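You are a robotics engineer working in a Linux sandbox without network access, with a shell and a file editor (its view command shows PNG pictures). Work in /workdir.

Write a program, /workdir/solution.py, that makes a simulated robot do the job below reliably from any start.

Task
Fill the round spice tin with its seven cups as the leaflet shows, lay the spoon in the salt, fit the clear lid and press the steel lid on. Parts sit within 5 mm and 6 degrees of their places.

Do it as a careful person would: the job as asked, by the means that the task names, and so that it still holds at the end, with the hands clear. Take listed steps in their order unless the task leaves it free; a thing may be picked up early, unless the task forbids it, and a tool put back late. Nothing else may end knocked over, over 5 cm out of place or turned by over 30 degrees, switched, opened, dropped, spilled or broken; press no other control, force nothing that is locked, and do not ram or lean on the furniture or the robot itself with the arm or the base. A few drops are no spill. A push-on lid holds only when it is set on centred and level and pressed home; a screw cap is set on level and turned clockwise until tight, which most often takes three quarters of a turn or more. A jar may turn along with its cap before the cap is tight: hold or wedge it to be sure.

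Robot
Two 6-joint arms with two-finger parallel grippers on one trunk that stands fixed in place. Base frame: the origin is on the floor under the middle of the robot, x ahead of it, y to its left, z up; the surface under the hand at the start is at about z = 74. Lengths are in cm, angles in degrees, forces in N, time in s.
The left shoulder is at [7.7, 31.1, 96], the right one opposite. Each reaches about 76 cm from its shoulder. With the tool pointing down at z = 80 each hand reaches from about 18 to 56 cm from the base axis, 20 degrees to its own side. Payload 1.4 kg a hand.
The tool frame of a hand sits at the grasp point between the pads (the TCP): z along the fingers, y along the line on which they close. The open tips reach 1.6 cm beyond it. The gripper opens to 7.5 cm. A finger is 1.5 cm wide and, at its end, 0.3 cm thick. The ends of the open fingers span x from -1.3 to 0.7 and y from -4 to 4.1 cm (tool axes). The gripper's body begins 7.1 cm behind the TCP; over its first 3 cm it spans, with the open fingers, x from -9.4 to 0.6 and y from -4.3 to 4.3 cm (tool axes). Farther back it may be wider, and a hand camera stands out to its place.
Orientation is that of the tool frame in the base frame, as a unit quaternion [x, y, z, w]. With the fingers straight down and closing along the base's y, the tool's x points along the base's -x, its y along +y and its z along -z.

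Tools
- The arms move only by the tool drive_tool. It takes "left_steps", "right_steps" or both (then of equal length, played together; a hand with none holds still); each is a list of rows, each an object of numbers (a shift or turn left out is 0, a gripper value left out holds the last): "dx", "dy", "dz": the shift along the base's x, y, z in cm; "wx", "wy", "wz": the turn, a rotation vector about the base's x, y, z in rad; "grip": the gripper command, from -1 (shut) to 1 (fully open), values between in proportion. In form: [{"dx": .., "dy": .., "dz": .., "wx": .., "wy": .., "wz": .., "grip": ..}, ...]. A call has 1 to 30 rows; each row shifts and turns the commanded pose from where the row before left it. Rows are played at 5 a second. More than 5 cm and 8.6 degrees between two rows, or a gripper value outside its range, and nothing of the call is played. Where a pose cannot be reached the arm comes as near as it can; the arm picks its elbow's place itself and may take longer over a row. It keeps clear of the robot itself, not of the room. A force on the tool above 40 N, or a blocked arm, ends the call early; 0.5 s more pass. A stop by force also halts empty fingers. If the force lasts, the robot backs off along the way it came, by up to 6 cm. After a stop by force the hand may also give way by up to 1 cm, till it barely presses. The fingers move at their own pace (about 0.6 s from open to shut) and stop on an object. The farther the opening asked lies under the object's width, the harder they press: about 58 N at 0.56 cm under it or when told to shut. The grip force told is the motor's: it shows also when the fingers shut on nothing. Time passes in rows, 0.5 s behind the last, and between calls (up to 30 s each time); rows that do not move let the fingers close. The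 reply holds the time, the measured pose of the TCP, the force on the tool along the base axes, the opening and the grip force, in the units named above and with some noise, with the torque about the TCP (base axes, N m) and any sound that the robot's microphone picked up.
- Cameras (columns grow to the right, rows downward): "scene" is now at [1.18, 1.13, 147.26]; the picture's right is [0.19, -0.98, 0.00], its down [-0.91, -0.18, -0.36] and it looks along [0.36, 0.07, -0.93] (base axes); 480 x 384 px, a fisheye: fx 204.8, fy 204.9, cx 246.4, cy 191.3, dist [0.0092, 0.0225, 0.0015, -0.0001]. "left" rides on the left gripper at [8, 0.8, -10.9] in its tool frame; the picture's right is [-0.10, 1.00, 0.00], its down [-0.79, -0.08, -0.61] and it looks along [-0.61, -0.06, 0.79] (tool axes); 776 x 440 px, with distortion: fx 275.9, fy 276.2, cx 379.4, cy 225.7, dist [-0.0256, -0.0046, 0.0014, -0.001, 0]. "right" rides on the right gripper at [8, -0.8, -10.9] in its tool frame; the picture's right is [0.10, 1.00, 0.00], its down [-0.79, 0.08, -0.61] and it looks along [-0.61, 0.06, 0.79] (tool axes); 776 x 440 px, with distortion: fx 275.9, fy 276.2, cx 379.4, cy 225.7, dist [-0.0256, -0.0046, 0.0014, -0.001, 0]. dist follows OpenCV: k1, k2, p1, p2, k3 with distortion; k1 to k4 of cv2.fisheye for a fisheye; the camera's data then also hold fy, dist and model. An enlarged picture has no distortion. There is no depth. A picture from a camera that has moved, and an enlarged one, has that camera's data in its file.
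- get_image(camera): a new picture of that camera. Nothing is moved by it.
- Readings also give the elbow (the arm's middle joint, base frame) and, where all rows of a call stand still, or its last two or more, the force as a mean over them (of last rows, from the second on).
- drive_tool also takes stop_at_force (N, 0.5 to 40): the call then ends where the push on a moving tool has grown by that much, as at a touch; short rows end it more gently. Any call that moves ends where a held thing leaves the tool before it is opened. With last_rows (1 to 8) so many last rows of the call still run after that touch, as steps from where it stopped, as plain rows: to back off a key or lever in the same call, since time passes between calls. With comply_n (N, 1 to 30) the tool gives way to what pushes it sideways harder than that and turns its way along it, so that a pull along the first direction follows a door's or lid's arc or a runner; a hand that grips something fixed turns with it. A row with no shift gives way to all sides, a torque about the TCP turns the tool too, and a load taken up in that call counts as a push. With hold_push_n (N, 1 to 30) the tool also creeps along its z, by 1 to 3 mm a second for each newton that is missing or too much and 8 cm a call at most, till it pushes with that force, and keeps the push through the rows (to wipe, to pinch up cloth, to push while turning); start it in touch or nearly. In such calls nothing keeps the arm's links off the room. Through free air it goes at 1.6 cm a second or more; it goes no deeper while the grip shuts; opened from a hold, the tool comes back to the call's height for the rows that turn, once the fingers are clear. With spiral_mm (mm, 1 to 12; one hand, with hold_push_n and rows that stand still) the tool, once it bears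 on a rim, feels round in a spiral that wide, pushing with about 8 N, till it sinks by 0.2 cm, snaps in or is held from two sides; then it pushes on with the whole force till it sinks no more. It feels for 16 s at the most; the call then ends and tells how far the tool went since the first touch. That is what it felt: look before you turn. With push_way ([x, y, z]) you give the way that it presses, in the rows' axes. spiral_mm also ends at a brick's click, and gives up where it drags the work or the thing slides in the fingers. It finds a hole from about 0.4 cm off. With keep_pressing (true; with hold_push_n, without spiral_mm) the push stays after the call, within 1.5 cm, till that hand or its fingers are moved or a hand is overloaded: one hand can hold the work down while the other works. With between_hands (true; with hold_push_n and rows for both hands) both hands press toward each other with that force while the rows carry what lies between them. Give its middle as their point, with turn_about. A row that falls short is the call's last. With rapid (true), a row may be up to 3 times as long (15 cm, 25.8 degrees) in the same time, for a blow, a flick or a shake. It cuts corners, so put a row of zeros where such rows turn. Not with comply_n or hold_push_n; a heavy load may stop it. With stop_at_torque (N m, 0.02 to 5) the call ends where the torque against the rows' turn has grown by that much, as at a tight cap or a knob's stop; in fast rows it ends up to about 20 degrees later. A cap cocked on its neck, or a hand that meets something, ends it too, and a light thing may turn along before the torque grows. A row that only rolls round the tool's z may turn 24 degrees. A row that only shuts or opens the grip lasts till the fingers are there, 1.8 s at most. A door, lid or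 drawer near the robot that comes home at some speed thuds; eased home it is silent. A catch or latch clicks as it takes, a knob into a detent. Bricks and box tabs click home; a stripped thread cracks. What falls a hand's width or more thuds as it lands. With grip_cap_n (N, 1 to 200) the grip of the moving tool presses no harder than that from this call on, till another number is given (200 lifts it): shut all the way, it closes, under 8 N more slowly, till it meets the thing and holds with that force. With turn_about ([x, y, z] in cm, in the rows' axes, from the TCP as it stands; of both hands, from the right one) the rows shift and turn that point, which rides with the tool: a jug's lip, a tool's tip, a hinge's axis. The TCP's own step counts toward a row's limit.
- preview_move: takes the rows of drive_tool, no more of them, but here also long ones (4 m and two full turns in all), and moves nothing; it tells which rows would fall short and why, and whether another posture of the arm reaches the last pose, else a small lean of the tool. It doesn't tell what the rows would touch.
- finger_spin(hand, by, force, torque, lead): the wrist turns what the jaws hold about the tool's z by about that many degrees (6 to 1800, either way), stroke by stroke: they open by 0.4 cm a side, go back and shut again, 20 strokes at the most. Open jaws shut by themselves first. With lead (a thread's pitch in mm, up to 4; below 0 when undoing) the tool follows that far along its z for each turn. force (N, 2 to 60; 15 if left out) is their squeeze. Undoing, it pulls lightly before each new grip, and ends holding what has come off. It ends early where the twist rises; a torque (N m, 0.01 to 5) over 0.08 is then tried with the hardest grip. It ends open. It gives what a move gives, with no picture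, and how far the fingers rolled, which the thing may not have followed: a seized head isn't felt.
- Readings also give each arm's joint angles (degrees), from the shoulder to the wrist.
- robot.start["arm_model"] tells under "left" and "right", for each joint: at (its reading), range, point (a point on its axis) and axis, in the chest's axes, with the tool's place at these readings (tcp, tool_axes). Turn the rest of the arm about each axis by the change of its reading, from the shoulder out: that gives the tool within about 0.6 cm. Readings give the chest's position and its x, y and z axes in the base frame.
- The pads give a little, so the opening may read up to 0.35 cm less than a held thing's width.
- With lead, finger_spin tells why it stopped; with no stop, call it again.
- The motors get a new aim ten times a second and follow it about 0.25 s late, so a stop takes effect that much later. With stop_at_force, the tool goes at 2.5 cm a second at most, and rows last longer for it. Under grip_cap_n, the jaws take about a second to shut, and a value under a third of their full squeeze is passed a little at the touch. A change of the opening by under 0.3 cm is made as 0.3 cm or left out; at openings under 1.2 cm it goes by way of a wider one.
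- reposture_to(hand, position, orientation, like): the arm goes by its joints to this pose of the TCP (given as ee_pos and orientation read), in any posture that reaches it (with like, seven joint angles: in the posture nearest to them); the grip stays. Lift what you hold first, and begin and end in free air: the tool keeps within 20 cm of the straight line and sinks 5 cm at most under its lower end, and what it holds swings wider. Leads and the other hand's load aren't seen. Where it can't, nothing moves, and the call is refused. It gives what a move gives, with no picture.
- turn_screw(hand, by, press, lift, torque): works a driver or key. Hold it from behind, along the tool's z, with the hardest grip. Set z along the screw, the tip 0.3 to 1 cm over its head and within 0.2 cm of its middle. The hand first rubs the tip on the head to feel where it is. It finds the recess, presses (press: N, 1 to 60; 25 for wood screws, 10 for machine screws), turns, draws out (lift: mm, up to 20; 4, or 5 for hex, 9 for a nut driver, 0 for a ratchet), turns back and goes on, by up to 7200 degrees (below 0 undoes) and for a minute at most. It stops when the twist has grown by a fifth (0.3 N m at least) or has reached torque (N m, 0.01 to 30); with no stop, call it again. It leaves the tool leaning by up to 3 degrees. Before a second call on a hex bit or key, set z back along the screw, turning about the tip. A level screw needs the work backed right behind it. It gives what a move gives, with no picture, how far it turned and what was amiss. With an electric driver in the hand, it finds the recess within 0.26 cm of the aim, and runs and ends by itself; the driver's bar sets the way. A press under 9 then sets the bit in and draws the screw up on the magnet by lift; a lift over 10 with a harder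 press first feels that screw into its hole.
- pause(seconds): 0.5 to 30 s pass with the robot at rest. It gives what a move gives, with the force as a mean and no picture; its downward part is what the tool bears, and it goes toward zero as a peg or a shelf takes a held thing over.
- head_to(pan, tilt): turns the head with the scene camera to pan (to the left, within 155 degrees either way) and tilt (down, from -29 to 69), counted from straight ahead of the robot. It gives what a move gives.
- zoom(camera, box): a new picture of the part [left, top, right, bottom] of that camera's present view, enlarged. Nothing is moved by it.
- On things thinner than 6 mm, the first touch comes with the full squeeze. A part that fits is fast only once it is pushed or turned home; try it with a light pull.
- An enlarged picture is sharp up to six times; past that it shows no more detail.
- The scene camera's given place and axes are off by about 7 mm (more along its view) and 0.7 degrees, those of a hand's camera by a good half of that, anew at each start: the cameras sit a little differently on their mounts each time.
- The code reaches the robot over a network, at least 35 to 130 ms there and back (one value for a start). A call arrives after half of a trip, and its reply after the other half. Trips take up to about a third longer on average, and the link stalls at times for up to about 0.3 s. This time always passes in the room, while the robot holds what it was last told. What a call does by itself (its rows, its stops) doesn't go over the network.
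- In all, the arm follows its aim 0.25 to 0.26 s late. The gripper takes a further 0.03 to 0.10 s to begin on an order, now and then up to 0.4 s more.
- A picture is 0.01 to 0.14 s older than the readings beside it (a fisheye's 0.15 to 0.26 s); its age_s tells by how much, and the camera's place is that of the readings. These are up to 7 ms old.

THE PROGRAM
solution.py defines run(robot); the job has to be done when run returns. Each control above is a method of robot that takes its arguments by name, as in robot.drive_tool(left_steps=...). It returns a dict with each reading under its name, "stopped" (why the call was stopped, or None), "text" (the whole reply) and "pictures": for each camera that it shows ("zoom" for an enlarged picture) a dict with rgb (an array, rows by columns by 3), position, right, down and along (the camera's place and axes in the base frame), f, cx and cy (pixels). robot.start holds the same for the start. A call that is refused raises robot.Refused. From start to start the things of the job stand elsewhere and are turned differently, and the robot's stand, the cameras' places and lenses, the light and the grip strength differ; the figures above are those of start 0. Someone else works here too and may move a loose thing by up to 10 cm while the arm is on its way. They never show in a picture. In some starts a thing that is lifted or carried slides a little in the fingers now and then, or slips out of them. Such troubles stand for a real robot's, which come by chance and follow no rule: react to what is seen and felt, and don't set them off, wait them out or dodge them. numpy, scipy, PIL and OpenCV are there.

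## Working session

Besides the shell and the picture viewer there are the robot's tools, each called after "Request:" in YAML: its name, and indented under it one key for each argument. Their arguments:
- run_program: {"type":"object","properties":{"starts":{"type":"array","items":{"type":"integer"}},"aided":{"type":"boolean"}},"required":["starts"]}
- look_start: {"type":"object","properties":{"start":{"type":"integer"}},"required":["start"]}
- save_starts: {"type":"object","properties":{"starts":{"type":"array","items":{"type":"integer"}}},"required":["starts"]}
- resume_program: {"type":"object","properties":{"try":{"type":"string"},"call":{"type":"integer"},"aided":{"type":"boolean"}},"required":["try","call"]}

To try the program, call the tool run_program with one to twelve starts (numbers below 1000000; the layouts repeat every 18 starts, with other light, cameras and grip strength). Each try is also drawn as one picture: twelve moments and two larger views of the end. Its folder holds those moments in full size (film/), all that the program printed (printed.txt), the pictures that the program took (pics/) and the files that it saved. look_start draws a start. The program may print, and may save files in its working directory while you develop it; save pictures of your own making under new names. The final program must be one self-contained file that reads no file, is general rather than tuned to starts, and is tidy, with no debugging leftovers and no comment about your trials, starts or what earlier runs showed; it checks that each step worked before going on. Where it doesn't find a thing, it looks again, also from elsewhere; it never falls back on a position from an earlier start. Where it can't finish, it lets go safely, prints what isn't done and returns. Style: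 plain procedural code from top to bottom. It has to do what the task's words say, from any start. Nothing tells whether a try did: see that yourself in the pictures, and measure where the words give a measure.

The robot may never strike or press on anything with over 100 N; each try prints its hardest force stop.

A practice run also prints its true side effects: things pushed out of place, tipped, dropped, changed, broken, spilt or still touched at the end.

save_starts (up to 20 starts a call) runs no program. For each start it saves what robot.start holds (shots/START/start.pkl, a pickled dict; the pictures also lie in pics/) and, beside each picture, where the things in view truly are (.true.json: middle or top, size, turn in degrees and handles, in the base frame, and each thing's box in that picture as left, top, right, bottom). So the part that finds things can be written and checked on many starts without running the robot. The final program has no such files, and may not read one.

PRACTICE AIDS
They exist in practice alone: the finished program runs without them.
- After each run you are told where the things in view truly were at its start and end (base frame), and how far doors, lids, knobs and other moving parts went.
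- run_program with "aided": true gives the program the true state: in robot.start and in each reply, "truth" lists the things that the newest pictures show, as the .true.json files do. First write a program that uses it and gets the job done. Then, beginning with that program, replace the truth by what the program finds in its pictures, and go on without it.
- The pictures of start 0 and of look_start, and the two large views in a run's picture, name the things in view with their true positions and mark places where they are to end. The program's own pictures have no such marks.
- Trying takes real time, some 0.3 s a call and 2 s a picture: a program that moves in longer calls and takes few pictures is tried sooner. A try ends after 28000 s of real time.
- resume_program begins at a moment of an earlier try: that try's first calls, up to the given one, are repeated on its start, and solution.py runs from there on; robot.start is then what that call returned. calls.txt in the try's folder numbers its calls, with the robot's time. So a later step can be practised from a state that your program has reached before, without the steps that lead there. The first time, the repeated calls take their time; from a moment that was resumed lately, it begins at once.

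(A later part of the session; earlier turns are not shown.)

```bash
cd /workdir && cat src/20_vision.py src/22_things.py src/24_motion.py
```

```text
# ---------------------------------------------------------------- pictures

def camera_axes(picture):
    return Rotation.from_matrix([picture[key] for key in ("right", "down", "along")]).as_matrix()


def tones(rgb):
    """Brightness and two colour differences, on a log scale so that the light matters little."""
    mix = np.float32([[0.33, -1, 0.6], [0.34, 0, -1.2], [0.33, 1, 0.6]])
    return np.log(rgb.astype(np.float32) + 14) @ mix


def new_view(picture, eye, axes):
    return {"rgb": picture["rgb"], "tones": cv2.GaussianBlur(tones(picture["rgb"]), (0, 0), 0.7),
            "edges": None, "eye": eye, "axes": axes, "f": picture["f"], "middle": np.array([picture["cx"], picture["cy"]])}


def project(view, points):
    p = (points - view["eye"]) @ view["axes"].T
    return view["middle"] + view["f"] * p[..., :2] / np.maximum(p[..., 2:], 1e-3)


def in_view(view, px, margin=0):
    return ((px >= margin) & (px <= np.array(view["rgb"].shape[1::-1]) - 1 - margin)).all(-1)


def sample(image, px):
    px = np.clip(px, -1e4, 1e4).astype(np.float32)
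    return cv2.remap(image, px[..., 0], px[..., 1], cv2.INTER_LINEAR, borderMode=cv2.BORDER_REPLICATE)


def zoom_on(w, camera, eye, axes, points):
    """An enlarged picture that holds these points, for a camera at this pose."""
    lens = w["lens"][camera]
    p = (points - eye) @ axes.T
    off = np.maximum(np.linalg.norm(p[:, :2], axis=1), 1e-6)
    theta = np.arctan2(off, p[:, 2])
    spread = theta * (1 + 0.02 * theta ** 2) if camera == "scene" else np.tan(np.minimum(theta, 1.3))
    px = [lens["cx"], lens["cy"]] + lens["f"] * p[:, :2] * (spread / off)[:, None]
    whole = np.array(lens["rgb"].shape[1::-1], float)
    px = np.clip(px, 0, whole)
    half = np.clip((px.max(0) - px.min(0)) / 2, 24, whole / 2)
    half = np.clip(half, half.max() / 1.75, whole / 2)
    middle = np.clip((px.max(0) + px.min(0)) / 2, half, whole - half)
    box = [int(v) for v in np.r_[np.ceil(middle - half), np.floor(middle + half)]]
    return w["robot"].zoom(camera=camera, box=box)["pictures"]["zoom"]


def cropped(view, points):
    px = np.clip(project(view, points), 0, view["rgb"].shape[1::-1])
    left, top = np.minimum(px.min(0), np.array(view["rgb"].shape[1::-1]) - 16).astype(int)
    right, bottom = np.maximum(px.max(0), [left + 16, top + 16]).astype(int)
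    view.setdefault("marks", [])  #DBG
    part = dict(view, middle=view["middle"] - [left, top], edges=None)
    part.update({key: view[key][top:bottom, left:right] for key in ("rgb", "tones")})
    return part


def tone_at(view, points):
    return np.median(sample(view["tones"], project(view, points)[None])[0], 0)


def edge_maps(view):
    """At half size and for 8 directions across: how clearly a sharp edge passes each pixel."""
    if view["edges"] is None:
        sharp = view["tones"] - cv2.GaussianBlur(view["tones"], (0, 0), 2.5)
        gx, gy = cv2.Sobel(sharp, -1, 1, 0) / 4, cv2.Sobel(sharp, -1, 0, 1) / 4
        xx, xy, yy = (cv2.pyrDown((a * b) @ np.ones(3, np.float32)) for a, b in ((gx, gx), (gx, gy), (gy, gy)))
        grain = 0.02 + 2 * cv2.blur(np.sqrt(np.maximum((xx + yy) / 2 - np.hypot((xx - yy) / 2, xy), 0)), (7, 7))
        edges, (v, u) = [], np.mgrid[-3:4, -3:4]
        for c, s, _ in heading(np.arange(8) * 22.5):
            line = np.exp(-(c * u + s * v) ** 2 - (c * v - s * u) ** 2 / 12)
            across = float(2 * (c * c - s * s)) * (xx - yy) + float(8 * c * s) * xy - xx - yy
            edges.append(np.sqrt(np.maximum(cv2.filter2D(across, -1, line / line.sum()), 0)))
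        edges = np.array(edges)
        view["edges"] = np.float32(edges / (edges + grain))
    return view["edges"]


def way_of(across):
    return np.round(np.arctan2(across[:, 1], across[:, 0]) * 8 / np.pi).astype(int) % 8


def widened(maps, pixels):
    box = (int(pixels) | 1,) * 2
    return np.array([cv2.blur(cv2.dilate(m, np.ones(box, np.uint8)), box) for m in maps])


def edge_profiles(view, px, across, offsets):
    """How clearly an edge passes at these offsets from each point."""
    spots, along = px[:, None] + offsets[:, None] * across[:, None], across[:, None, ::-1] * [1, -1]
    tone = sum(sample(view["tones"], spots + k * along) for k in range(-3, 4, 2)) / 4
    step = np.roll(tone, -3, 1) - np.roll(tone, 3, 1)
    step[:, :3] = step[:, -3:] = 0
    step = np.maximum(np.linalg.norm(step, axis=-1) - np.linalg.norm(np.median(step, 1, keepdims=True), axis=-1), 0)
    peak = cv2.dilate(step, np.ones((1, 11), np.uint8)) + 1e-6
    return (step / peak) ** 3 * peak ** 2 / (peak ** 2 + 0.05 ** 2) * in_view(view, spots, 3)


# ---------------------------------------------------------------- fitting outlines to pictures
# An outline is an array of points by 3 by 3: each point, the line's direction there, and half the
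# width of the line, if it is a band with two edges such as the top of a thin wall.

def ring(centre, normal, radius, band=0.0, count=72):
    out = circle(np.zeros(3), normal, 1, count)
    return np.stack([centre + radius * out, np.cross(normal, out), band / 2 * out], 1)


def line(a, b, count):
    return np.array([[a + (b - a) * (k + 0.5) / count, unit(b - a), np.zeros(3)] for k in range(count)])


def moved(outline, rot, shift):
    result = outline @ rot.T
    result[:, 0] += shift
    return result


def edges_of(view, outline):
    """The outline's edges that are in view: (their points, offsets in pixels, directions across)."""
    outline = outline[in_view(view, project(view, outline[:, 0]), 4)]
    points = outline[:, 0]
    px = project(view, points)
    across = unit(project(view, points + 0.01 * outline[:, 1]) - px)[:, ::-1] * [1, -1]
    half = np.abs(dot(project(view, points + outline[:, 2]) - px, across))
    band = outline[:, 2].any(1)
    half = (np.maximum(half, 1.1) * band)[:, None] * across
    return np.r_[points, points[band]], np.r_[half, -half[band]], np.r_[across, across[band]]


def fit_outline(view, outline, limits):
    """The turn and the shift that lay an outline on the picture's edges, and the share of it that the
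    picture then bears out. limits: 3 in cm and 3 in degrees, along and about the outline's axes."""
    rng, limits = np.random.default_rng(0), np.r_[limits[:3], np.radians(limits[3:])] + 1e-6
    points, beside, across = edges_of(view, outline)
    if len(points) < 16:
        return np.eye(3), np.zeros(3), 0.0

    def pixels(x, points):
        x = x * limits
        return project(view, x[:, None, :3] + points @ turn(x[:, 3:]).transpose(0, 2, 1))

    def slopes(x):
        return dot(pixels(x + 1e-3 * np.eye(6), points) - pixels(x[None], points), across) / 1e-3

    def improve(x, score, spread, rounds):
        """Random steps, each of which moves the outline by about so many pixels."""
        for _ in range(rounds):
            y = x[:, None] + rng.normal(size=(len(x), 32, 6)) / np.hypot(gains / spread, 4) @ modes
            y[:, 0] = x
            s = (score(y.reshape(-1, 6)).reshape(len(x), -1) - 0.01 * dot(y, y) - (np.abs(y) > 1.3).any(-1))
            x = y[np.arange(len(x)), s.argmax(1)]
        return x[np.argsort(-s.max(1))], s.max()

    def rough(x):
        px = np.clip((pixels(x, points[few]) + beside[few]) / 2 + 0.5, 0, np.array(maps.shape[:0:-1]) - 1).astype(int)
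        return maps[way, px[..., 1], px[..., 0]].mean(1)

    _, gains, modes = np.linalg.svd(slopes(np.zeros(6)).T / np.sqrt(len(points)), full_matrices=False)
    few = np.unique(np.linspace(0, len(points) - 1, 91).astype(int))
    way, slack = way_of(across[few]), 2.0
    while np.prod(np.maximum(gains / slack, 1)) > 400:
        slack *= 1.6
    x, maps = rng.uniform(-1, 1, (6000, 6)), widened(edge_maps(view), slack)
    x[0] = 0
    x = x[np.argsort(0.01 * dot(x, x) - rough(x))[:64]]
    while slack > 1.9:
        maps = widened(edge_maps(view), slack)
        x = improve(x, rough, slack / 3, 3)[0][:max(len(x) * 2 // 3, 12)]
        slack /= 1.6

    def polish(x0, spreads):
        points, beside, across = edges
        profiles = edge_profiles(view, pixels(x0[None], points)[0] + beside, across, np.arange(-40, 41) / 4)
        slope, x = slopes(x0), np.tile(x0, (6, 1))
        for spread in spreads:
            smooth = cv2.GaussianBlur(profiles, (21, 1), 0.5 + 2 * spread)
            x, best = improve(x, lambda y: smooth[np.arange(len(points)), np.clip(
                40.5 + 4 * (y - x0) @ slope, 0, 80).astype(int)].mean(1), spread, 3)
        return best, x[0], profiles[np.arange(len(points)), np.clip(40.5 + 4 * (x[0] - x0) @ slope, 0, 80).astype(int)]

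    def renew(x):
        rot, shift = turn(x[3:] * limits[3:]), x[:3] * limits[:3]
        points, beside, across = edges_of(view, moved(outline, rot, shift))
        return (points - shift) @ rot, beside, across

    edges = points, beside, across = renew(x[0])
    if len(points) < 16:
        return np.eye(3), np.zeros(3), 0.0
    x = max((polish(start, (1.5, 0.8, 0.4)) for start in x[:6]), key=lambda result: result[0])[1]
    _, x, clear = polish(x, (0.5, 0.25, 0.12, 0.06))
    view.setdefault("marks", []).append((pixels(x[None], points)[0] + beside - view["middle"], clear > 0.25))  #DBG
    return turn(x[3:] * limits[3:]), x[:3] * limits[:3], float(np.minimum(2 * clear, 1).mean())


# ---------------------------------------------------------------- things
# A thing is a dict with its "outline", its "centre" (the middle of its top) and its turn "rot".

def polygon(corners, spacing):
    corners = np.array(corners, float)
    return np.concatenate([line(a, b, int(size(b - a) / spacing) + 1) for a, b in zip(corners, corners[1:])])


def kind(outline, least, slides=None, turns=False):
    """least: the share of the outline that a picture must bear out. slides: how far the thing may
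    move in the fingers, along and about its axes. turns: whether its heading shows."""
    return {"outline": outline, "least": least, "slides": slides, "turns": turns}


KINDS = {
    "cup": kind(ring(ZERO, UP, CUP_R - CUP_WALL / 2, CUP_WALL, 60), 0.4, (0.8, 0.2, 0.8, 4, 14, 0)),
    "tin": kind(ring(ZERO, UP, TIN_R - TIN_WALL / 2, TIN_WALL, 150), 0.33),
    "clear lid": kind(ring(ZERO, UP, 8.22, 0.46, 120), 0.4, (0.8, 0.4, 0.8, 5, 10, 0)),
    "steel lid": kind(np.r_[ring(ZERO, UP, 8.78, 0, 180), ring(-0.33 * UP, UP, 9.03, 0, 90)], 0.33,
                      (0.8, 0.4, 0.8, 5, 10, 0)),
    "board": kind(polygon(BOARD_HALF * np.sqrt(2) * heading(np.arange(45, 406, 90)), 1.4), 0.3),
    "spoon": kind(np.r_[ring(ZERO, UP, BOWL_R - 0.05, 0.1, 28), polygon(
        [[BOWL_R, -HANDLE_HALF, 0], [HANDLE_END, -HANDLE_HALF, 0], [HANDLE_END, HANDLE_HALF, 0],
         [BOWL_R, HANDLE_HALF, 0]], 0.1)], 0.45, (0.6, 0.5, 0.5, 20, 15, 10), turns=True)}


def new_thing(name, centre, rot=np.eye(3)):
    return dict(KINDS[name], centre=np.array(centre, float), rot=rot)


def outline_of(thing):
    return moved(thing["outline"], thing["rot"], thing["centre"])


def tilt_of(thing):
    return angle(thing["rot"][:, 2], UP)


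def around(thing, limits):
    """Points that a picture must hold to show a thing anywhere within these limits."""
    points = thing["outline"][::3, 0]
    reach = np.add(limits[:3], 0.4 + np.abs(points).max() * np.radians(limits[5]))
    corners = reach * [[x, y, z] for x in (-1, 1) for y in (-1, 1) for z in (-0.7, 0.7)]
    return thing["centre"] + (points[:, None] + corners).reshape(-1, 3) @ thing["rot"].T


def fit_thing(view, thing, limits):
    """The thing as the picture shows it, within limits along and about its own axes."""
    view = cropped(view, around(thing, limits))
    view.update(eye=(view["eye"] - thing["centre"]) @ thing["rot"], axes=view["axes"] @ thing["rot"])
    rot, shift, cover = fit_outline(view, thing["outline"], limits)
    return dict(thing, centre=thing["centre"] + thing["rot"] @ shift, rot=thing["rot"] @ rot, cover=cover)


# ---------------------------------------------------------------- moving

def note(w, reply):
    """Keep what a reply tells of both hands."""
    for hand in HANDS:
        w[hand].update(pos=np.array(reply[hand + "_ee_pos"]), gap=reply[hand + "_finger_gap"],
                       rot=Rotation.from_quat(reply[hand + "_orientation"]).as_matrix())
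    w["reply"] = reply  #DBG
    return reply


def play_rows(w, arm, rows, **options):
    reply = note(w, w["robot"].drive_tool(**{arm["hand"] + "_steps": rows}, **options))
    if reply["stopped"]: dbg("STOPPED", reply["stopped"], reply[arm["hand"] + "_ft_force"])  #DBG
    return not reply["stopped"]


def pose_of(arm):
    """Where the tool truly is: its reading, set right by what a camera last saw."""
    return arm["pos"] + arm["offset"], arm["tilt"] @ arm["rot"]


def as_read(arm, pos, rot):
    return pos - arm["offset"], arm["tilt"].T @ rot


def forget_sightings(arm):
    """Go back to the usual error of the arm's readings, as before a move to another place."""
    arm.update(offset=np.median(arm["offsets"], 0), tilt=np.eye(3))


def drive(w, arm, path, step=2.5):
    """Lead the tool through poses as they would be read. Each joint is sent on by the slack that
    it must take up first. Tells whether the tool got through."""
    rows, pos, rot = [], arm["pos"], arm["rot"]
    joints, slack = inverse(arm, pos, rot)[0], arm["slack"]
    for next_pos, next_rot in path:
        last, joints = joints, inverse(arm, next_pos, next_rot)[0]
        slack = np.clip(slack + 4 * (joints - last), -SLACK, SLACK)
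        plain, sent = forward(arm, joints), forward(arm, joints + slack - arm["slack"])
        next_pos, next_rot = next_pos + sent[0] - plain[0], sent[1] @ plain[1].T @ next_rot
        move = np.r_[next_pos - pos, turn_vector(next_rot @ rot.T)]
        count = int(max(size(move[:3]) / step, size(move[3:]) / 0.12)) + 1
        rows += [dict(zip(("dx", "dy", "dz", "wx", "wy", "wz"), (move / count).tolist()))] * count
        pos, rot = next_pos, next_rot
    rows.append(STILL)
    done = all(play_rows(w, arm, rows[i:i + 30]) for i in range(0, len(rows), 30))
    arm["slack"] = np.clip(slack + joints - inverse(arm, arm["pos"], arm["rot"])[0], -SLACK, SLACK)
    arm["parked"] = False
    return done


def off_by(arm, pos, rot):
    """How far the tool is from a pose; height counts for less, and a degree for 0.08 cm."""
    now_pos, now_rot = pose_of(arm)
    return max(size((pos - now_pos) * [1, 1, 0.4]), 0.08 * np.degrees(size(turn_vector(rot @ now_rot.T))))


def go(w, arm, pos, rot, within):
    """Go to a pose in free air, and make up for what the soft joints leave short."""
    for _ in range(5):
        if off_by(arm, pos, rot) < within:
            break
        if not drive(w, arm, [as_read(arm, pos, rot)]):
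            return False
    dbg("go", _, pos - pose_of(arm)[0], "%.2f" % off_by(arm, pos, rot))  #DBG
    return True


def creep(w, arm, pos, rot, step=0.7):
    """Go straight to a pose in short steps, each set right by the readings. Ends where it is held up."""
    start = pose_of(arm)[0]
    count, way, short = int(size(pos - start) / step) + 1, unit(pos - start), 0.0
    for k in range(1, count + 1):
        aim, was_short = start + (pos - start) * k / count, short
        if not drive(w, arm, [as_read(arm, aim, rot)], step=1.0):
            return False
        short = (aim - pose_of(arm)[0]) @ way
        dbg("  creep", aim - pose_of(arm)[0], np.array(w["reply"][arm["hand"] + "_ft_force"]))  #DBG
        if short > 0.45 and was_short > 0.25 and way[2] < 0:
            dbg("HELD UP", size(pos - pose_of(arm)[0]))  #DBG
            return False
    return True


def rise(w, arm, by, step=0.7):
    pos, rot = pose_of(arm)
    return creep(w, arm, pos + by * UP, rot, step)


def push_down(w, arm, force, rows):
    """Let the tool sink till it pushes with this force."""
    return play_rows(w, arm, [STILL] * rows, hold_push_n=force, push_way=[0, 0, -1])


def within_reach(arm, pos, rot):
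    """The position, drawn toward the shoulder as far as the arm needs to reach it with ease."""
    options = pos - np.arange(0, 12, 0.25)[:, None] * unit(level(pos - arm["shoulder"]))
    return options[np.argmax(inverse(arm, options, rot)[1] > 4)]


def yaw_of(rot):
    return bearing(rot[:, 1]) - 90


def travel(w, arm, pos, rot):
    """Rise clear of everything, swing round the shoulder and come down to a pose."""
    pos, rot = as_read(arm, pos, rot)
    ends, leans = [], []
    for p, r in ((arm["pos"], arm["rot"]), (pos, rot)):
        out = level(p - arm["shoulder"])
        ends.append([bearing(out), size(out), max(p[2], HIGH), wrap(yaw_of(r) - bearing(out))])
        leans.append(spin(-yaw_of(r)) @ r)
    first, change, lean = np.array(ends[0]), np.diff(ends, axis=0)[0], turn_vector(leans[1] @ leans[0].T)
    count = int(max(abs(change[0]) / 3, abs(change[1]) / 2.3, abs(change[0] + change[3]) / 6.5, size(lean) / 0.1)) + 1
    path = []
    for part in np.linspace(0, 1, count + 1):
        way, out, z, yaw = first + part * change
        r = spin(way + yaw) @ turn(part * lean) @ leans[0]
        path.append((within_reach(arm, level(arm["shoulder"]) + out * heading(way) + z * UP, r), r))
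    return drive(w, arm, path + [(within_reach(arm, pos, rot), rot)], step=3.0)


def set_gap(w, arm, gap, force=20):
    play_rows(w, arm, [{"grip": float(np.clip(2 * gap / OPEN - 1, -1, 1))}] + [STILL] * 4, grip_cap_n=force)
    dbg("gap", gap, arm["gap"], w["reply"][arm["hand"] + "_gripper_force"], w["reply"][arm["hand"] + "_ft_force"])  #DBG


def park(w, arm):
    """Take an empty hand out of the head camera's view."""
    if not arm["parked"] and not arm["width"]:
        side = np.sign(arm["shoulder"][1])
        forget_sightings(arm)
        travel(w, arm, np.array([14, 52 * side, 97]), tool_turn(70 * side, 0))
        set_gap(w, arm, OPEN)
        arm["parked"] = True
```

```bash
cd /workdir && cat src/25_survey.py src/30_hand.py
```

```text
# ---------------------------------------------------------------- the head camera

def scene_view(w, points):
    head = w["lens"]["scene"]
    picture = zoom_on(w, "scene", head["position"], camera_axes(head), points)
    view = new_view(picture, picture["position"] - w["head_error"], camera_axes(picture))
    VIEWS.append(view)  #DBG
    return view


def plan_view(eye, views):
    """The whole table, as a camera at the head's place would show it looking straight down."""
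    x, y = np.mgrid[SURVEY_X[1]:SURVEY_X[0]:-0.09, SURVEY_Y[1]:SURVEY_Y[0]:-0.09]
    points, rgb = np.stack([x, y, 0 * x + 77], -1), np.zeros(x.shape + (3,), np.uint8)
    inmost = np.full(x.shape, -1e9)
    for view in views:
        px = project(view, points)
        inside = np.minimum(px, np.array(view["rgb"].shape[1::-1]) - px).min(-1)
        rgb[inside > inmost] = sample(view["rgb"], px)[inside > inmost]
        inmost = np.maximum(inside, inmost)
    picture = {"rgb": rgb, "f": (eye[2] - 77) / 0.09,
               "cx": (SURVEY_Y[1] - eye[1]) / 0.09, "cy": (SURVEY_X[1] - eye[0]) / 0.09}
    return new_view(picture, eye, -np.eye(3)[[1, 0, 2]])


def at_height(view, px, z):
    """The point at this height that a pixel shows."""
    ray = np.r_[(px - view["middle"]) / view["f"], 1] @ view["axes"]
    return view["eye"] + ray * (z - view["eye"][2]) / ray[2]


def peaks(score, count, apart):
    """The pixels where a map is highest, one from each hill."""
    score, found = score.copy(), []
    for _ in range(count):
        found.append(np.unravel_index(score.argmax(), score.shape)[::-1])
        cv2.circle(score, [int(v) for v in found[-1]], apart, -9, -1)
    return np.array(found)


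def likely_places(plan, kind, z, count, yaws=(0,)):
    """Where in the plan view a thing's outline, in one of these headings, meets most edges."""
    maps, middle, scores = widened(edge_maps(plan), 3), np.array([45, 10, z]), []
    maps = maps - 0.5 * np.array([cv2.blur(m, (21, 21)) for m in maps])
    pad = np.pad(maps, ((0, 0), (130, 130), (130, 130)))
    for yaw in yaws:
        outline = outline_of(new_thing(kind, middle, spin(yaw)))
        points, _, across = edges_of(plan, outline[::max(len(outline) // 40, 1)] * [[1], [1], [0]])
        spots = np.round((project(plan, points) - project(plan, middle)) / 2).astype(int) + 130
        scores.append(sum(pad[way, v:v + maps.shape[1], u:u + maps.shape[2]]
                          for way, (u, v) in zip(way_of(across), spots)))
    return [new_thing(kind, at_height(plan, 2 * np.array([u, v]), z), spin(yaws[np.argmax([s[v, u] for s in scores])]))
            for u, v in peaks(np.max(scores, 0), count, 18)]


def slid_to(view, thing, z):
    """The thing, moved along the line of sight to this height."""
    return dict(thing, centre=at_height(view, project(view, thing["centre"]), z))


def tone_round(view, thing, radii):
    return tone_at(view, np.concatenate([circle(thing["centre"], thing["rot"][:, 2], r, 24) for r in radii]))


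def on_wood(view, thing, radii):
    return tone_round(view, thing, radii)[1] < -0.22


def best_fit(view, guesses, limits, least):
    best = max((fit_thing(view, guess, limits) for guess in guesses), key=lambda t: t["cover"], default=None)
    return best if best and best["cover"] > least else None


def apart(a, b):
    return size(level(a - b))


def in_tin(w, place):
    return apart(place, w["tin"]["centre"]) < TIN_R


def beyond_board(w, places):
    """How far places lie outside the board's edge; below 0 they are on it."""
    return np.abs((places - w["board"]["centre"]) @ w["board"]["rot"][:, :2]).max(-1) - BOARD_HALF


def ground_at(w, place):
    return TABLE_Z + BOARD_H * (beyond_board(w, place) < 0)


def find_tin(w, plan):
    """Find the tin and the board; the tin's known height also tells how high the camera is."""
    guesses = [guess for guess in likely_places(plan, "tin", TABLE_Z + TIN_H, 3)
               if "tin" not in w or apart(guess["centre"], w["tin"]["centre"]) < 13]
    tin = best_fit(plan, guesses, (1, 1, 2.5, 0, 0, 0), 0.45)
    if not tin:
        return False
    w["head_error"] = (tin["centre"][2] - TABLE_Z - TIN_H) * UP
    plan["eye"] = plan["eye"] - w["head_error"]
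    w["tin"] = dict(tin, centre=tin["centre"] - w["head_error"])
    guesses = [guess for guess in likely_places(plan, "board", TABLE_Z + BOARD_H, 3, range(-45, 45, 3))
               if on_wood(plan, guess, (4, 8, 12))]
    board = best_fit(plan, guesses[:1], (1, 1, 1, 0, 0, 3), 0.3)
    if board:
        w["board"] = slid_to(plan, board, TABLE_Z + BOARD_H)
    return bool(board)


def find_cups(w, plan):
    """Find the seven cups by their rims and tell them apart by the colours of their spices."""
    cups = [fit_thing(plan, guess, (0.7, 0.7, 1.2, 22, 22, 0)) for guess in likely_places(plan, "cup", 78.4, 16)
            if in_tin(w, guess["centre"]) or on_wood(plan, guess, (3.5, 4.2))]
    seen = np.array([tone_round(plan, cup, (0.6, 1.2, 1.7)) for cup in cups]).reshape(-1, 3)
    doubt, cast = np.array([max(0.6 - cup["cover"], 0) for cup in cups]), ZERO
    for _ in range(3):
        errors = seen - np.array([SPICE_TONES[name] for name in CUPS])[:, None]
        costs = np.linalg.norm((errors - cast) * [0.4, 1, 1.5], axis=-1) + doubt + 0.02 * np.arange(len(cups))
        names, chosen = linear_sum_assignment(costs)
        cast = np.median(errors[names, chosen], 0)
    dbg("cups", costs[names, chosen], chosen, np.array([cups[k]["cover"] for k in chosen]), cast)  #DBG
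    w["cups"] = {}
    for name, k in zip(names, chosen):
        cup = cups[k]
        if costs[name, k] > 0.65:
            continue
        if in_tin(w, cup["centre"]):
            cup = slid_to(plan, cup, TABLE_Z + TIN_FLOOR + CUP_H)
            if tilt_of(cup) < 9:
                cup = fit_thing(plan, new_thing("cup", cup["centre"]), (0.4, 0.4, 0, 0, 0, 0))
        elif tilt_of(cup) > 7:
            cup = slid_to(plan, cup, TABLE_Z + BOARD_H / 2 + CUP_H)
        else:
            cup = slid_to(plan, new_thing("cup", cup["centre"]), ground_at(w, cup["centre"]) + CUP_H)
        w["cups"][CUPS[name]] = cup
    return len(w["cups"]) == len(CUPS)


def grey_patches(view, place, count):
    """Points at the height of a place where the picture has grey patches the size of the spoon's bowl."""
    scale = view["f"] / ((place - view["eye"]) @ view["axes"][2])
    blue = cv2.GaussianBlur(view["tones"][..., 1], (0, 0), 0.25 * scale)
    patches = cv2.morphologyEx(blue, cv2.MORPH_TOPHAT, np.ones((int(2.6 * scale) | 1,) * 2, np.uint8))
    patches = cv2.GaussianBlur(patches, (0, 0), 0.35 * scale)
    return [at_height(view, px, place[2]) for px in peaks(patches, count, int(1.5 * scale))]


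def fit_spoon(view, bowls, yaws, depth):
    """The spoon with its bowl at one of these places, by its outline and by the grey within its bowl."""
    spoons = [fit_thing(view, new_thing("spoon", bowl, spin(yaw) @ turn([roll, 0, 0])), (0.6, 0.6, depth, 24, 18, 18))
              for bowl in bowls for yaw in yaws for roll in (-0.7, 0, 0.7)]
    for spoon in spoons:
        out = heading(np.linspace(45, 315, 24)) @ spoon["rot"].T
        inside, outside = sample(view["tones"], project(view, spoon["centre"] + [0.8 * out, 1.35 * out]))[..., 1]
        spoon["cover"] = 0.7 * spoon["cover"] + 0.3 * np.clip((inside - outside) / 0.3, 0, 1).mean()
    best = max(spoons, key=lambda spoon: spoon["cover"], default=None)
    return best if best and best["cover"] > 0.55 else None


def find_spoon(w, plan):
    """Find the spoon on or near the board."""
    bowls = [bowl for bowl in grey_patches(plan, w["board"]["centre"] + 0.5 * UP, 90)
             if beyond_board(w, bowl) < 14 and apart(bowl, w["tin"]["centre"]) > TIN_R + 1
             and on_wood(plan, new_thing("spoon", bowl), (1.8, 2.4))
             and all(apart(bowl, cup["centre"]) > CUP_R + 2 for cup in w["cups"].values())]
    w["spoon"] = fit_spoon(plan, bowls[:3], range(0, 360, 30), 0.1)
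    return bool(w["spoon"])


def find_lid(w, plan, kind):
    """Find a lid that lies outside the tin."""
    guesses = [guess for guess in likely_places(plan, kind, TABLE_Z + 0.5 + LIDS[kind]["top"], 4)
               if apart(guess["centre"], w["tin"]["centre"]) > 2 * TIN_R - 2]
    guesses = [guess for guess in guesses if has_knob(plan, guess, kind)]
    w[kind] = best_fit(plan, guesses, (1, 1, 1.5, 4, 4, 0), 0.5)
    return bool(w[kind])


def has_knob(view, lid, kind):
    knob = dict(lid, centre=lid["centre"] + 0.6 * LIDS[kind]["knob"] * UP)
    return tone_round(view, knob, (0.3, 0.6))[0] < tone_round(view, knob, (2.5, 3.5))[0] - 0.2


def survey(w, find, *what):
    """Picture the whole table and find the tin and what is asked for; if need be, with the head turned."""
    for hand in HANDS:
        park(w, w[hand])
    for pan, tilt in HEAD_POSES:
        if w["head"] != (pan, tilt):
            w["robot"].head_to(pan=pan, tilt=tilt)
            w["robot"].pause(seconds=0.5)
            w["head"], w["lens"]["scene"] = (pan, tilt), w["robot"].get_image(camera="scene")["pictures"]["scene"]
        w["head_error"] = ZERO
        tiles = [scene_view(w, np.array([[x + a, y + b, 77.0] for a in (-1, 18, 37) for b in (-1, 18, 37)]))
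                 for x in range(*SURVEY_X, 36) for y in range(*SURVEY_Y, 36)]
        del VIEWS[-8:]  #DBG
        plan = plan_view(tiles[0]["eye"], tiles)
        VIEWS.append(plan)  #DBG
        if find_tin(w, plan) and find(w, plan, *what):
            return True
        dbg("SURVEY FAILED")  #DBG
    return False


# ---------------------------------------------------------------- the hand's camera

def hand_view(w, arm, points):
    """An enlarged picture of these points by the hand's camera."""
    pos, rot = pose_of(arm)
    picture = zoom_on(w, arm["hand"], pos + rot @ arm["eye"], arm["axes"] @ rot.T, points)
    arm["rot"] = camera_axes(picture).T @ arm["axes"]
    arm["pos"] = picture["position"] - arm["rot"] @ arm["eye_as_read"]
    pos, rot = pose_of(arm)
    view = new_view(picture, pos + rot @ arm["eye"], arm["axes"] @ rot.T)
    VIEWS.append(view)  #DBG
    return view


def finger_outline(gap):
    """The edges of both fingertips, in tool axes."""
    corners = np.array([[EDGE_X, gap / 2 + END_THICK + 1.6 * THICKENS, END_Z - 1.6],
                        [EDGE_X, gap / 2 + END_THICK, END_Z], [EDGE_X, gap / 2, END_Z],
                        [EDGE_X - END_WIDTH, gap / 2, END_Z], [EDGE_X - END_WIDTH - WIDENS, gap / 2, END_Z - 1]])
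    one = np.concatenate([line(a, b, count) for a, b, count in zip(corners, corners[1:], (10, 6, 6, 6))])
    return np.r_[one, one * [1, -1, 1]]


def sight_fingers(w, arm):
    """Find where the camera sits on the hand from the outline of the open fingertips."""
    pos, rot = pose_of(arm)
    outline = finger_outline(arm["gap"])
    points = outline[:, 0]
    view = hand_view(w, arm, pos + np.r_[points * [1, 1.35, 1] + [1.5, 0, 1], points - [1.5, 0, 1]] @ rot.T)
    view.update(eye=arm["eye_as_read"], axes=arm["axes"], tones=cv2.GaussianBlur(view["tones"], (0, 0), 1.0))
    across = unit(project(view, points + 0.01 * outline[:, 1]) - project(view, points))[:, ::-1] * [2.5, -2.5]
    arm["fingers"].append((view, points, across))

    def score(shifts):
        total = 0
        for seen, edge, out in arm["fingers"]:
            px = project(seen, edge - shifts[:, None])
            step = np.linalg.norm(sample(seen["tones"], px + out) - sample(seen["tones"], px - out), axis=-1)
            total = total + (step / (step + 0.6)).mean(1)
        return total

    shift = climb(score, [1.3, 1.3, 1.3])
    arm["eye"] = arm["eye_as_read"] + shift
    view["marks"] = [(project(view, points - shift) - view["middle"], np.ones(len(points), bool))]  #DBG
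    dbg("fingers", arm["hand"], shift, score(shift[None]) / len(arm["fingers"]))  #DBG


def correct(arm, seen, known):
    """Set the hand's pose right: what seemed to lie at one pose lies at another."""
    fix = known["rot"] @ seen["rot"].T
    dbg("   fix", (known["centre"] - seen["centre"]), np.degrees(turn_vector(fix)), "cover %.2f" % seen.get("cover", 0))  #DBG
    arm["offset"] = known["centre"] + fix @ (pose_of(arm)[0] - seen["centre"]) - arm["pos"]
    arm["tilt"] = fix @ arm["tilt"]


def locate(w, arm, thing, reach, tilt):
    """Tie the hand's pose to a thing whose place is known. Tells whether the thing was seen."""
    limits = (reach, reach, 0.7 * reach + 0.1, tilt, tilt, tilt * thing["turns"])
    seen = fit_thing(hand_view(w, arm, around(thing, limits)), thing, limits)
    if seen["cover"] > thing["least"]:
        correct(arm, seen, thing)
    else: dbg("NOT SEEN", seen["cover"], seen["centre"] - thing["centre"])  #DBG
    return seen["cover"] > thing["least"]


def tin_and_cups(w, arm):
    """The tin's rim and as much of its cups' rims as the hand's camera can see, as one thing."""
    pos, rot = pose_of(arm)
    eye, tin, rims = pos + rot @ arm["eye"], w["tin"], [outline_of(w["tin"])]
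    for cup in w["cups"].values():
        if in_tin(w, cup["centre"]):
            rim = outline_of(cup)
            passing = eye + (rim[:, 0] - eye) * (tin["centre"][2] - eye[2]) / (cup["centre"][2] - eye[2])
            rims.append(rim[np.linalg.norm(passing - tin["centre"], axis=1) < TIN_R - 0.3])
    ring_begun = any(apart(rim[:, 0].mean(0), tin["centre"]) > CUP_R for rim in rims[1:] if len(rim) > 15)
    return dict(tin, outline=moved(np.concatenate(rims), np.eye(3), -tin["centre"]), turns=ring_begun, least=0.25)


def held_thing(arm):
    pos, rot = pose_of(arm)
    return dict(arm["hold"], centre=pos + rot @ arm["hold"]["centre"], rot=rot @ arm["hold"]["rot"])


def holding(arm):
    return arm["width"] > 0 and abs(arm["gap"] + 0.1 - arm["width"]) < 0.4


def sight_held(w, arm):
    """See how the thing lies in the fingers. Tells whether it is there."""
    if not holding(arm):
        return False
    limits = arm["hold"]["slides"]
    view = hand_view(w, arm, around(held_thing(arm), limits))
    seen, (pos, rot) = fit_thing(view, held_thing(arm), limits), pose_of(arm)
    dbg("   held", (seen["centre"] - pos) @ rot - arm["hold"]["centre"], np.degrees(turn_vector(arm["hold"]["rot"].T @ rot.T @ seen["rot"])), "cover %.2f" % seen["cover"], arm["gap"])  #DBG
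    if seen["cover"] > seen["least"]:
        arm["hold"] = dict(seen, centre=(seen["centre"] - pos) @ rot, rot=rot.T @ seen["rot"])
    return True
```

```bash
cd /workdir && cat src/40_plan.py src/50_handle.py src/60_cups.py src/90_run.py x4.py show.py
```

```text
# ---------------------------------------------------------------- choosing a grip
# A hold is a thing as it lies in a hand's tool axes. A station is a place where a thing is taken or
# set down: its "centre", the "turns" that it may have there, and the fingers' "gap" when they are open.

def new_hold(kind, hand, pitch, point, yaw=0, at=ZERO):
    """The hold with this point of the tool at a point of the thing, and the tool so pitched and turned."""
    rot = tool_turn(yaw, pitch).T
    return dict(new_thing(kind, point - rot @ at, rot), hand=hand, odd=abs(pitch - 15) / 300)


def grip_point(pitch, inset, depth):
    """The point, in tool axes, that lies depth above the fingers' ends and inset from their straight edge."""
    return np.array([EDGE_X - inset, 0, END_Z]) + depth * UP @ tool_turn(0, pitch)


def tool_pose(hold, centre, rot):
    """The tool's pose that has a held thing at this pose."""
    tool = rot @ hold["rot"].T
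    return centre - tool @ hold["centre"], tool


def any_heading(rot):
    return swing(UP, rot[:, 2]) @ np.array([spin(yaw) for yaw in range(-180, 180, 5)])


def finger_points(gap):
    return np.array([[x, side * (gap / 2 + min(END_THICK + THICKENS * back, 0.8)), END_Z - back]
                     for back in (0, 0.45, 0.9, 1.3, 2, 2.7, 3.2, 3.7, 4.4, 5.5, 7, 8.7) for side in (-1, 1)
                     for x in np.linspace(EDGE_X, EDGE_X - END_WIDTH - WIDENS * back, 3 if back < 2 else 5)])


BODY_POINTS = np.array([[x, y, z] for x in (-9.4, -6, -3, 0.6) for y in (-4.3, 0, 4.3) for z in (-7.1, -10)]
                       + [[x, y, z] for x in (7.3, 10.1) for y in (-2, 0, 2) for z in (-13.2, -11.8, -10.4)])


def obstacles(w, at):
    """What the hand must miss near a place: (top's centre, inner radius, outer radius, margin)."""
    within = in_tin(w, at)
    things = [(w["tin"]["centre"], TIN_R - 0.18, TIN_R, 0.1 if within else 0.8)]
    things += [(cup["centre"] + CUP_R * size(level(cup["rot"][:, 2])) * UP, CUP_R - CUP_WALL, CUP_R,
                0 if within and in_tin(w, cup["centre"]) else 0.6) for cup in w["cups"].values()]
    return [(top, inner if outer > CUP_R or apart(top, at) < CUP_R else -9, outer, margin)
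            for top, inner, outer, margin in things if apart(top, at) < outer + 17]


def distance_to(beside, above):
    return np.where((beside > 0) & (above > 0), np.hypot(beside, above), np.maximum(beside, above)).min(1)


def ease(w, arm, pos, rot, hand, things):
    """How much room, in cm, each pose leaves to the things and to the ends of the arm's reach."""
    reach = np.minimum(inverse(arm, pos, rot)[1], inverse(arm, pos + 5 * UP, rot)[1] + 3)
    result, near = (reach - 8) / 30 - 9 * (reach < 1), reach >= 1
    points = np.float32(pos[near, None] + hand @ rot[near].transpose(0, 2, 1))
    height = points[..., 2] - TABLE_Z
    rooms = [result[near], height[:, -len(BODY_POINTS):].min(1) - BOARD_H - 1, height.min(1) + 0.4,
             distance_to(beyond_board(w, points), height - BOARD_H) + 0.4]
    for top, inner, outer, margin in things:
        out = np.hypot(points[..., 0] - top[0], points[..., 1] - top[1])
        rooms.append(distance_to(np.maximum(out - outer, inner - out), points[..., 2] - top[2]) - margin)
    result[near] = np.min(rooms, 0)
    return result


def rate(w, holds, station):
    """The station, with the best turn for each hold and the room that this leaves."""
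    hand, things = np.r_[finger_points(station["gap"]), BODY_POINTS], obstacles(w, station["centre"])
    rooms, best = [], []
    for hold in holds:
        arm = w[hold["hand"]]
        pos, rot = tool_pose(hold, station["centre"], station["turns"])
        room = ease(w, arm, pos, rot, hand, things)
        best.append(np.argmax(np.minimum(room, 0.8) + rot[:, :, 1] @ np.cross(UP, unit(pos[0] - arm["shoulder"])) / 50))
        rooms.append(min(room[best[-1]], 0.6))
    return dict(station, room=np.array(rooms), rots=station["turns"][best])


def free_spots(w, radius):
    """Spots on the board where a thing of this radius can stand clear of the others."""
    steps = np.linspace(-1, 1, 5) * (BOARD_HALF - radius - 1.8)
    spots = [w["board"]["centre"] + w["board"]["rot"] @ [x, y, 0] for x in steps for y in steps]
    others = [(cup["centre"], CUP_R) for cup in w["cups"].values()] + [(w["tin"]["centre"], TIN_R)]
    others += [(w["spoon"]["centre"], HANDLE_END)] * (radius == CUP_R and bool(w["spoon"]))
    return [spot for spot in spots if all(apart(spot, centre) > radius + r + 1.8 for centre, r in others)]


def best_move(holds, start, end):
    """The hold that leaves most room at both of two rated stations, with those stations and that room."""
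    room = np.minimum(start["room"], end["room"])
    k = np.argmax(room - [hold["odd"] for hold in holds])
    return {"hold": holds[k], "room": room[k],
            "start": dict(start, rot=start["rots"][k]), "end": dict(end, rot=end["rots"][k])}


def plan_move(w, holds, start, end, stops):
    """The move from start to end or, if no one grip suits both, to the best stop on the way."""
    start, end = rate(w, holds, start), rate(w, holds, end)
    move = best_move(holds, start, end)
    room = move["room"] + 0.1
    if room < min(start["room"].max(), end["room"].max(), 0.3):
        for stop in sorted(stops, key=lambda stop: apart(stop["centre"], end["centre"])):
            stop = rate(w, holds, stop)
            first = best_move(holds, start, stop)
            least = min(first["room"], best_move(holds, stop, end)["room"])
            if least > room:
                move, room = first, least + 0.03
    return move


# ---------------------------------------------------------------- taking and setting down

def pose_over(arm, station, height):
    return tool_pose(arm["hold"], station["centre"] + height * station["rot"][:, 2], station["rot"])


def approach(w, arm, station, thing, stages):
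    """Come down to a station in stages; at each, look at a thing (or the tin) and set the hand right."""
    for height, within in stages:
        pos, rot = pose_over(arm, station, height)
        above = pos + station["rot"][:, 2] * max((pose_of(arm)[0] - pos) @ station["rot"][:, 2], 0)
        if not (go(w, arm, above, rot, 2 * within) and creep(w, arm, pos, rot, 0.7 + height / 5)):
            return False
        for _ in range(4):
            if not locate(w, arm, thing or tin_and_cups(w, arm), 0.8, 4):
                return False
            if arm["width"] and height > 3 and not sight_held(w, arm):
                return False
            dbg("stage", height, off_by(arm, *pose_over(arm, station, height)), "est", held_thing(arm)["centre"])  #DBG
            truth(w)  #DBG
            if off_by(arm, *pose_over(arm, station, height)) < 1.4 * within:
                break
            if not go(w, arm, *pose_over(arm, station, height), within):
                return False
    return True


def look_into_tin(w, arm, rot):
    """Bring the hand over the tin, where its camera sees the whole rim, and find the tin."""
    if not travel(w, arm, w["tin"]["centre"] - rot[:, 2] * 7.5 / -rot[2, 2], rot):
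        return False
    if not locate(w, arm, w["tin"], 3.5, 8):
        return False
    arm["offsets"].append(arm["offset"])
    return True


def take(w, move, thing, width, force):
    """Grip a thing and lift it clear. Tells whether the hand holds it."""
    station, arm = move["start"], w[move["hold"]["hand"]]
    arm["hold"], inside = move["hold"], in_tin(w, thing["centre"])
    pos, rot = pose_over(arm, station, 0)
    if not (look_into_tin(w, arm, rot) if inside else travel(w, arm, pos + 7 * UP, rot)):
        return False
    if len(arm["fingers"]) < 4 and arm["gap"] > OPEN - 0.3:
        sight_fingers(w, arm)
    if not (inside or locate(w, arm, thing, 3.5, 9)):
        return False
    set_gap(w, arm, station["gap"])
    stages = ((4.4, 0.1), (1.7, 0.1)) if inside else ((3.5, 0.3), (1.6, 0.12))
    if not approach(w, arm, station, None if inside else thing, stages):
        return False
    arm["offsets"].append(arm["offset"])
    if not creep(w, arm, pos, rot) and size(pos - pose_of(arm)[0]) > 0.6:
        return False
    set_gap(w, arm, 0, force)
    arm["width"] = width
    truth(w)  #DBG
    if not (holding(arm) and rise(w, arm, 1.4) and rise(w, arm, 6 if inside else 3, 1.5)):
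        return False
    truth(w)  #DBG
    if not inside:
        forget_sightings(arm)
    return sight_held(w, arm)


def let_go(w, arm, gap):
    """Open the fingers and draw the hand straight up."""
    if arm["width"]:
        arm["width"] = 0
        set_gap(w, arm, gap)
    truth(w)  #DBG
    if arm["pos"][2] < HIGH - 4:
        rise(w, arm, 1.4)
        rise(w, arm, HIGH - 3.5 - arm["pos"][2], 1.5)
    truth(w)  #DBG


def set_in_tin(w, arm, station, stages):
    """Lower the held thing to its place in the tin. Tells whether it got there."""
    if not (look_into_tin(w, arm, pose_over(arm, station, 0)[1]) and sight_held(w, arm)):
        return False
    rated = rate(w, [arm["hold"]], station)
    station = dict(station, rot=rated["rots"][0])
    dbg("room now", rated["room"][0], bearing(station["rot"][:, 0]))  #DBG
    if not approach(w, arm, station, None, stages):
        return False
    pos, rot = pose_over(arm, station, -0.08)
    creep(w, arm, pos, rot, 0.5)
    dbg("down", pose_of(arm)[0] - pos, "est", held_thing(arm)["centre"])  #DBG
    truth(w)  #DBG
    return pose_of(arm)[0][2] - pos[2] < 1.0


def set_on_ground(w, arm, station):
    """Stand the held thing at a free spot, feeling for the ground."""
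    forget_sightings(arm)
    if travel(w, arm, *pose_over(arm, station, 2.2)) and holding(arm):
        push_down(w, arm, 2, 16)
    dbg("ground", pose_of(arm)[0] - pose_over(arm, station, 0)[0], w["reply"]["text"][-300:])  #DBG
    truth(w)  #DBG


def deliver(w, move, stops, stages):
    """Set the held thing down where the move ends; if that fails, on a free spot."""
    arm, end = w[move["hold"]["hand"]], move["end"]
    if in_tin(w, end["centre"]) and not set_in_tin(w, arm, end, stages) and holding(arm):
        dbg("FALLBACK")  #DBG
        rise(w, arm, max(HIGH - 2 - arm["pos"][2], 0.1))
        rated = [rate(w, [arm["hold"]], stop) for stop in stops + [move["start"]] * (not stops)]
        end = max(rated, key=lambda stop: stop["room"][0] + apart(stop["centre"], w["tin"]["centre"]) / 200)
        end["rot"] = end["rots"][0]
    if not in_tin(w, end["centre"]):
        set_on_ground(w, arm, end)
    let_go(w, arm, end["gap"])


# ---------------------------------------------------------------- the cups

CUP_HOLDS = [new_hold("cup", hand, pitch, grip_point(pitch, inset, 0.9))
             for hand in HANDS for pitch in range(0, 50, 5) for inset in (0.25, 0.5, 0.8)]


def place_of(w, name):
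    """Where the middle of a cup's rim belongs."""
    middle = w["tin"]["centre"] - (TIN_H - TIN_FLOOR - CUP_H) * UP
    return middle + RING_R * heading(RING[name]) if name in RING else middle


def roomiest_near(w, place):
    """The place, shifted a little away from a cup that stands too near it."""
    options = place + np.array([[x, y, 0] for x in np.linspace(-0.2, 0.2, 21) for y in np.linspace(-0.2, 0.2, 21)])
    gaps = [TIN_R - TIN_WALL - CUP_R - np.linalg.norm(level(options - w["tin"]["centre"]), axis=1)]
    gaps += [np.linalg.norm(level(options - cup["centre"]), axis=1) - 2 * CUP_R for cup in w["cups"].values()]
    return options[np.argmax(np.minimum(np.min(gaps, 0), 0.25) - 0.5 * np.linalg.norm(options - place, axis=1))]


def cup_station(w, centre, rot=np.eye(3)):
    return {"centre": centre, "turns": any_heading(rot), "gap": 2 * CUP_R + 0.6 if in_tin(w, centre) else OPEN}


def move_cup(w, name):
    """Take a cup to its place, or to a spot from which another grip can take it there."""
    cup = w["cups"].pop(name)
    stops = [cup_station(w, spot + CUP_H * UP) for spot in free_spots(w, CUP_R)]
    move = plan_move(w, CUP_HOLDS, cup_station(w, cup["centre"], cup["rot"]),
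                     cup_station(w, roomiest_near(w, place_of(w, name))), stops)
    show_move(w, name + " cup", move)  #DBG
    w["cups"][name] = cup
    taken = take(w, move, cup, 2 * CUP_R, 20)
    del w["cups"][name]
    if taken:
        deliver(w, move, stops, ((7.4, 0.15), (4.7, 0.1), (1.3, 0.1)))
    else:
        let_go(w, w[move["hold"]["hand"]], move["start"]["gap"])


def sits_right(w, name, within):
    cup = w["cups"][name]
    return apart(cup["centre"], place_of(w, name)) < within and tilt_of(cup) < 6


def fill_tin(w):
    """Put the cups in, in the leaflet's order, looking over all of them after each move."""
    moves, passed = dict.fromkeys(CUPS, 0), set()
    while survey(w, find_cups):
        dbg("SURVEY", w["tin"]["centre"], "%.2f" % w["tin"]["cover"], *["%s %s %.2f" % (n[:3], (c["centre"] - place_of(w, n))[:2], c.get("cover", 0)) for n, c in w["cups"].items() if in_tin(w, c["centre"])])  #DBG
        astray = [name for name in CUPS if not sits_right(w, name, 0.4 if name in passed or moves[name] > 3 else 0.27)]
        if not astray:
            return True
        passed.update(CUPS[:CUPS.index(astray[0])])
        moves[astray[0]] += 1
        if moves[astray[0]] > 8:
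            return False
        move_cup(w, astray[0])
    return False


# ---------------------------------------------------------------- the job

def truth(w):  #DBG
    T = {t["name"]: t for t in w["reply"].get("truth", [])}  #DBG
    w.setdefault("T", {}).update(T)  #DBG
    if w.get("now") in T and "round spice tin" in w["T"]:  #DBG
        t, tin = T[w["now"]], w["T"]["round spice tin"]  #DBG
        dbg("   truth", np.array(t["centre"]) - tin["centre"] + w["tin"]["centre"] + (t["size"][2] / 2 - 3.4) * UP, t["tilt"], t["yaw"], "tin", tin["centre"])  #DBG
def show_move(w, name, move):  #DBG
    w["now"], h = name, move["hold"]  #DBG
    dbg("====", name, h["hand"], "pitch %.0f" % angle(h["rot"][2], -UP), h["centre"], "room %.2f" % move["room"], move["start"]["centre"], "%.0f" % bearing(move["start"]["rot"][:, 0]), "->", move["end"]["centre"], "%.0f" % bearing(move["end"]["rot"][:, 0]), "TIN" if in_tin(w, move["end"]["centre"]) else "STOP")  #DBG
def new_world(robot):
    """All that the program knows: both arms, the cameras and the things as last seen."""
    w = {"robot": robot, "lens": dict(robot.start["pictures"]), "head": None, "cups": {}, "spoon": None}
    WW["w"] = w  #DBG
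    for hand in HANDS:
        w[hand] = read_arm(robot.start["arm_model"][hand], np.array(robot.start["chest position"]))
    note(w, robot.start)
    for hand in HANDS:
        arm, picture = w[hand], w["lens"][hand]
        eye = (picture["position"] - arm["pos"]) @ arm["rot"]
        arm.update(hand=hand, offset=ZERO, tilt=np.eye(3), offsets=[ZERO], slack=np.zeros(6), parked=False, width=0,
                   fingers=[], eye=eye, eye_as_read=eye, axes=camera_axes(picture) @ arm["rot"])
    return w
def run(robot):
    w = new_world(robot)
    survey(w, find_cups); find_spoon(w, VIEWS[-1])
    print(fill_tin(w), [l for l in LOG if 'SURVEY' in l][-1])
import sys,pickle,cv2,numpy as np,glob
from mont import mont
def load(run):
    V=pickle.load(open(glob.glob(f'runs/{run}')[-1]+'/views.pkl','rb'))
    for v in V: v['rgb']=cv2.imdecode(v['jpg'],1)
    return V
def draw(v,label='',marks=True,W=640,H=480):
    im=(255*(v['rgb']/255.)**0.7).astype(np.uint8); k=min(W/im.shape[1],H/im.shape[0])
    im=cv2.resize(im,None,fx=k,fy=k,interpolation=cv2.INTER_AREA if k<1 else cv2.INTER_CUBIC)
    if marks:
      for px,good in v.get('marks',[]):
        for p,g in zip(px+v['middle'],good):
            if np.abs(p).max()<5000: cv2.circle(im,tuple(np.round((p+.5)*k-.5).astype(int)),1,(0,255,0) if g else (255,0,255),-1)
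    cv2.putText(im,label,(4,16),0,0.6,(255,255,0),2)
    return im
if __name__=='__main__':
    V=load(sys.argv[1]); cols=int(sys.argv[2]); W=1560//cols
    ids=[]
    for a in sys.argv[3:]:
        if a=='n': continue
        ids+=list(range(int(a.split('-')[0]),int(a.split('-')[-1])+1))
    mont([draw(V[i-1],f'v{i}','n' not in sys.argv,W,int(W*.7)) for i in ids if i<=len(V)],cols)
```

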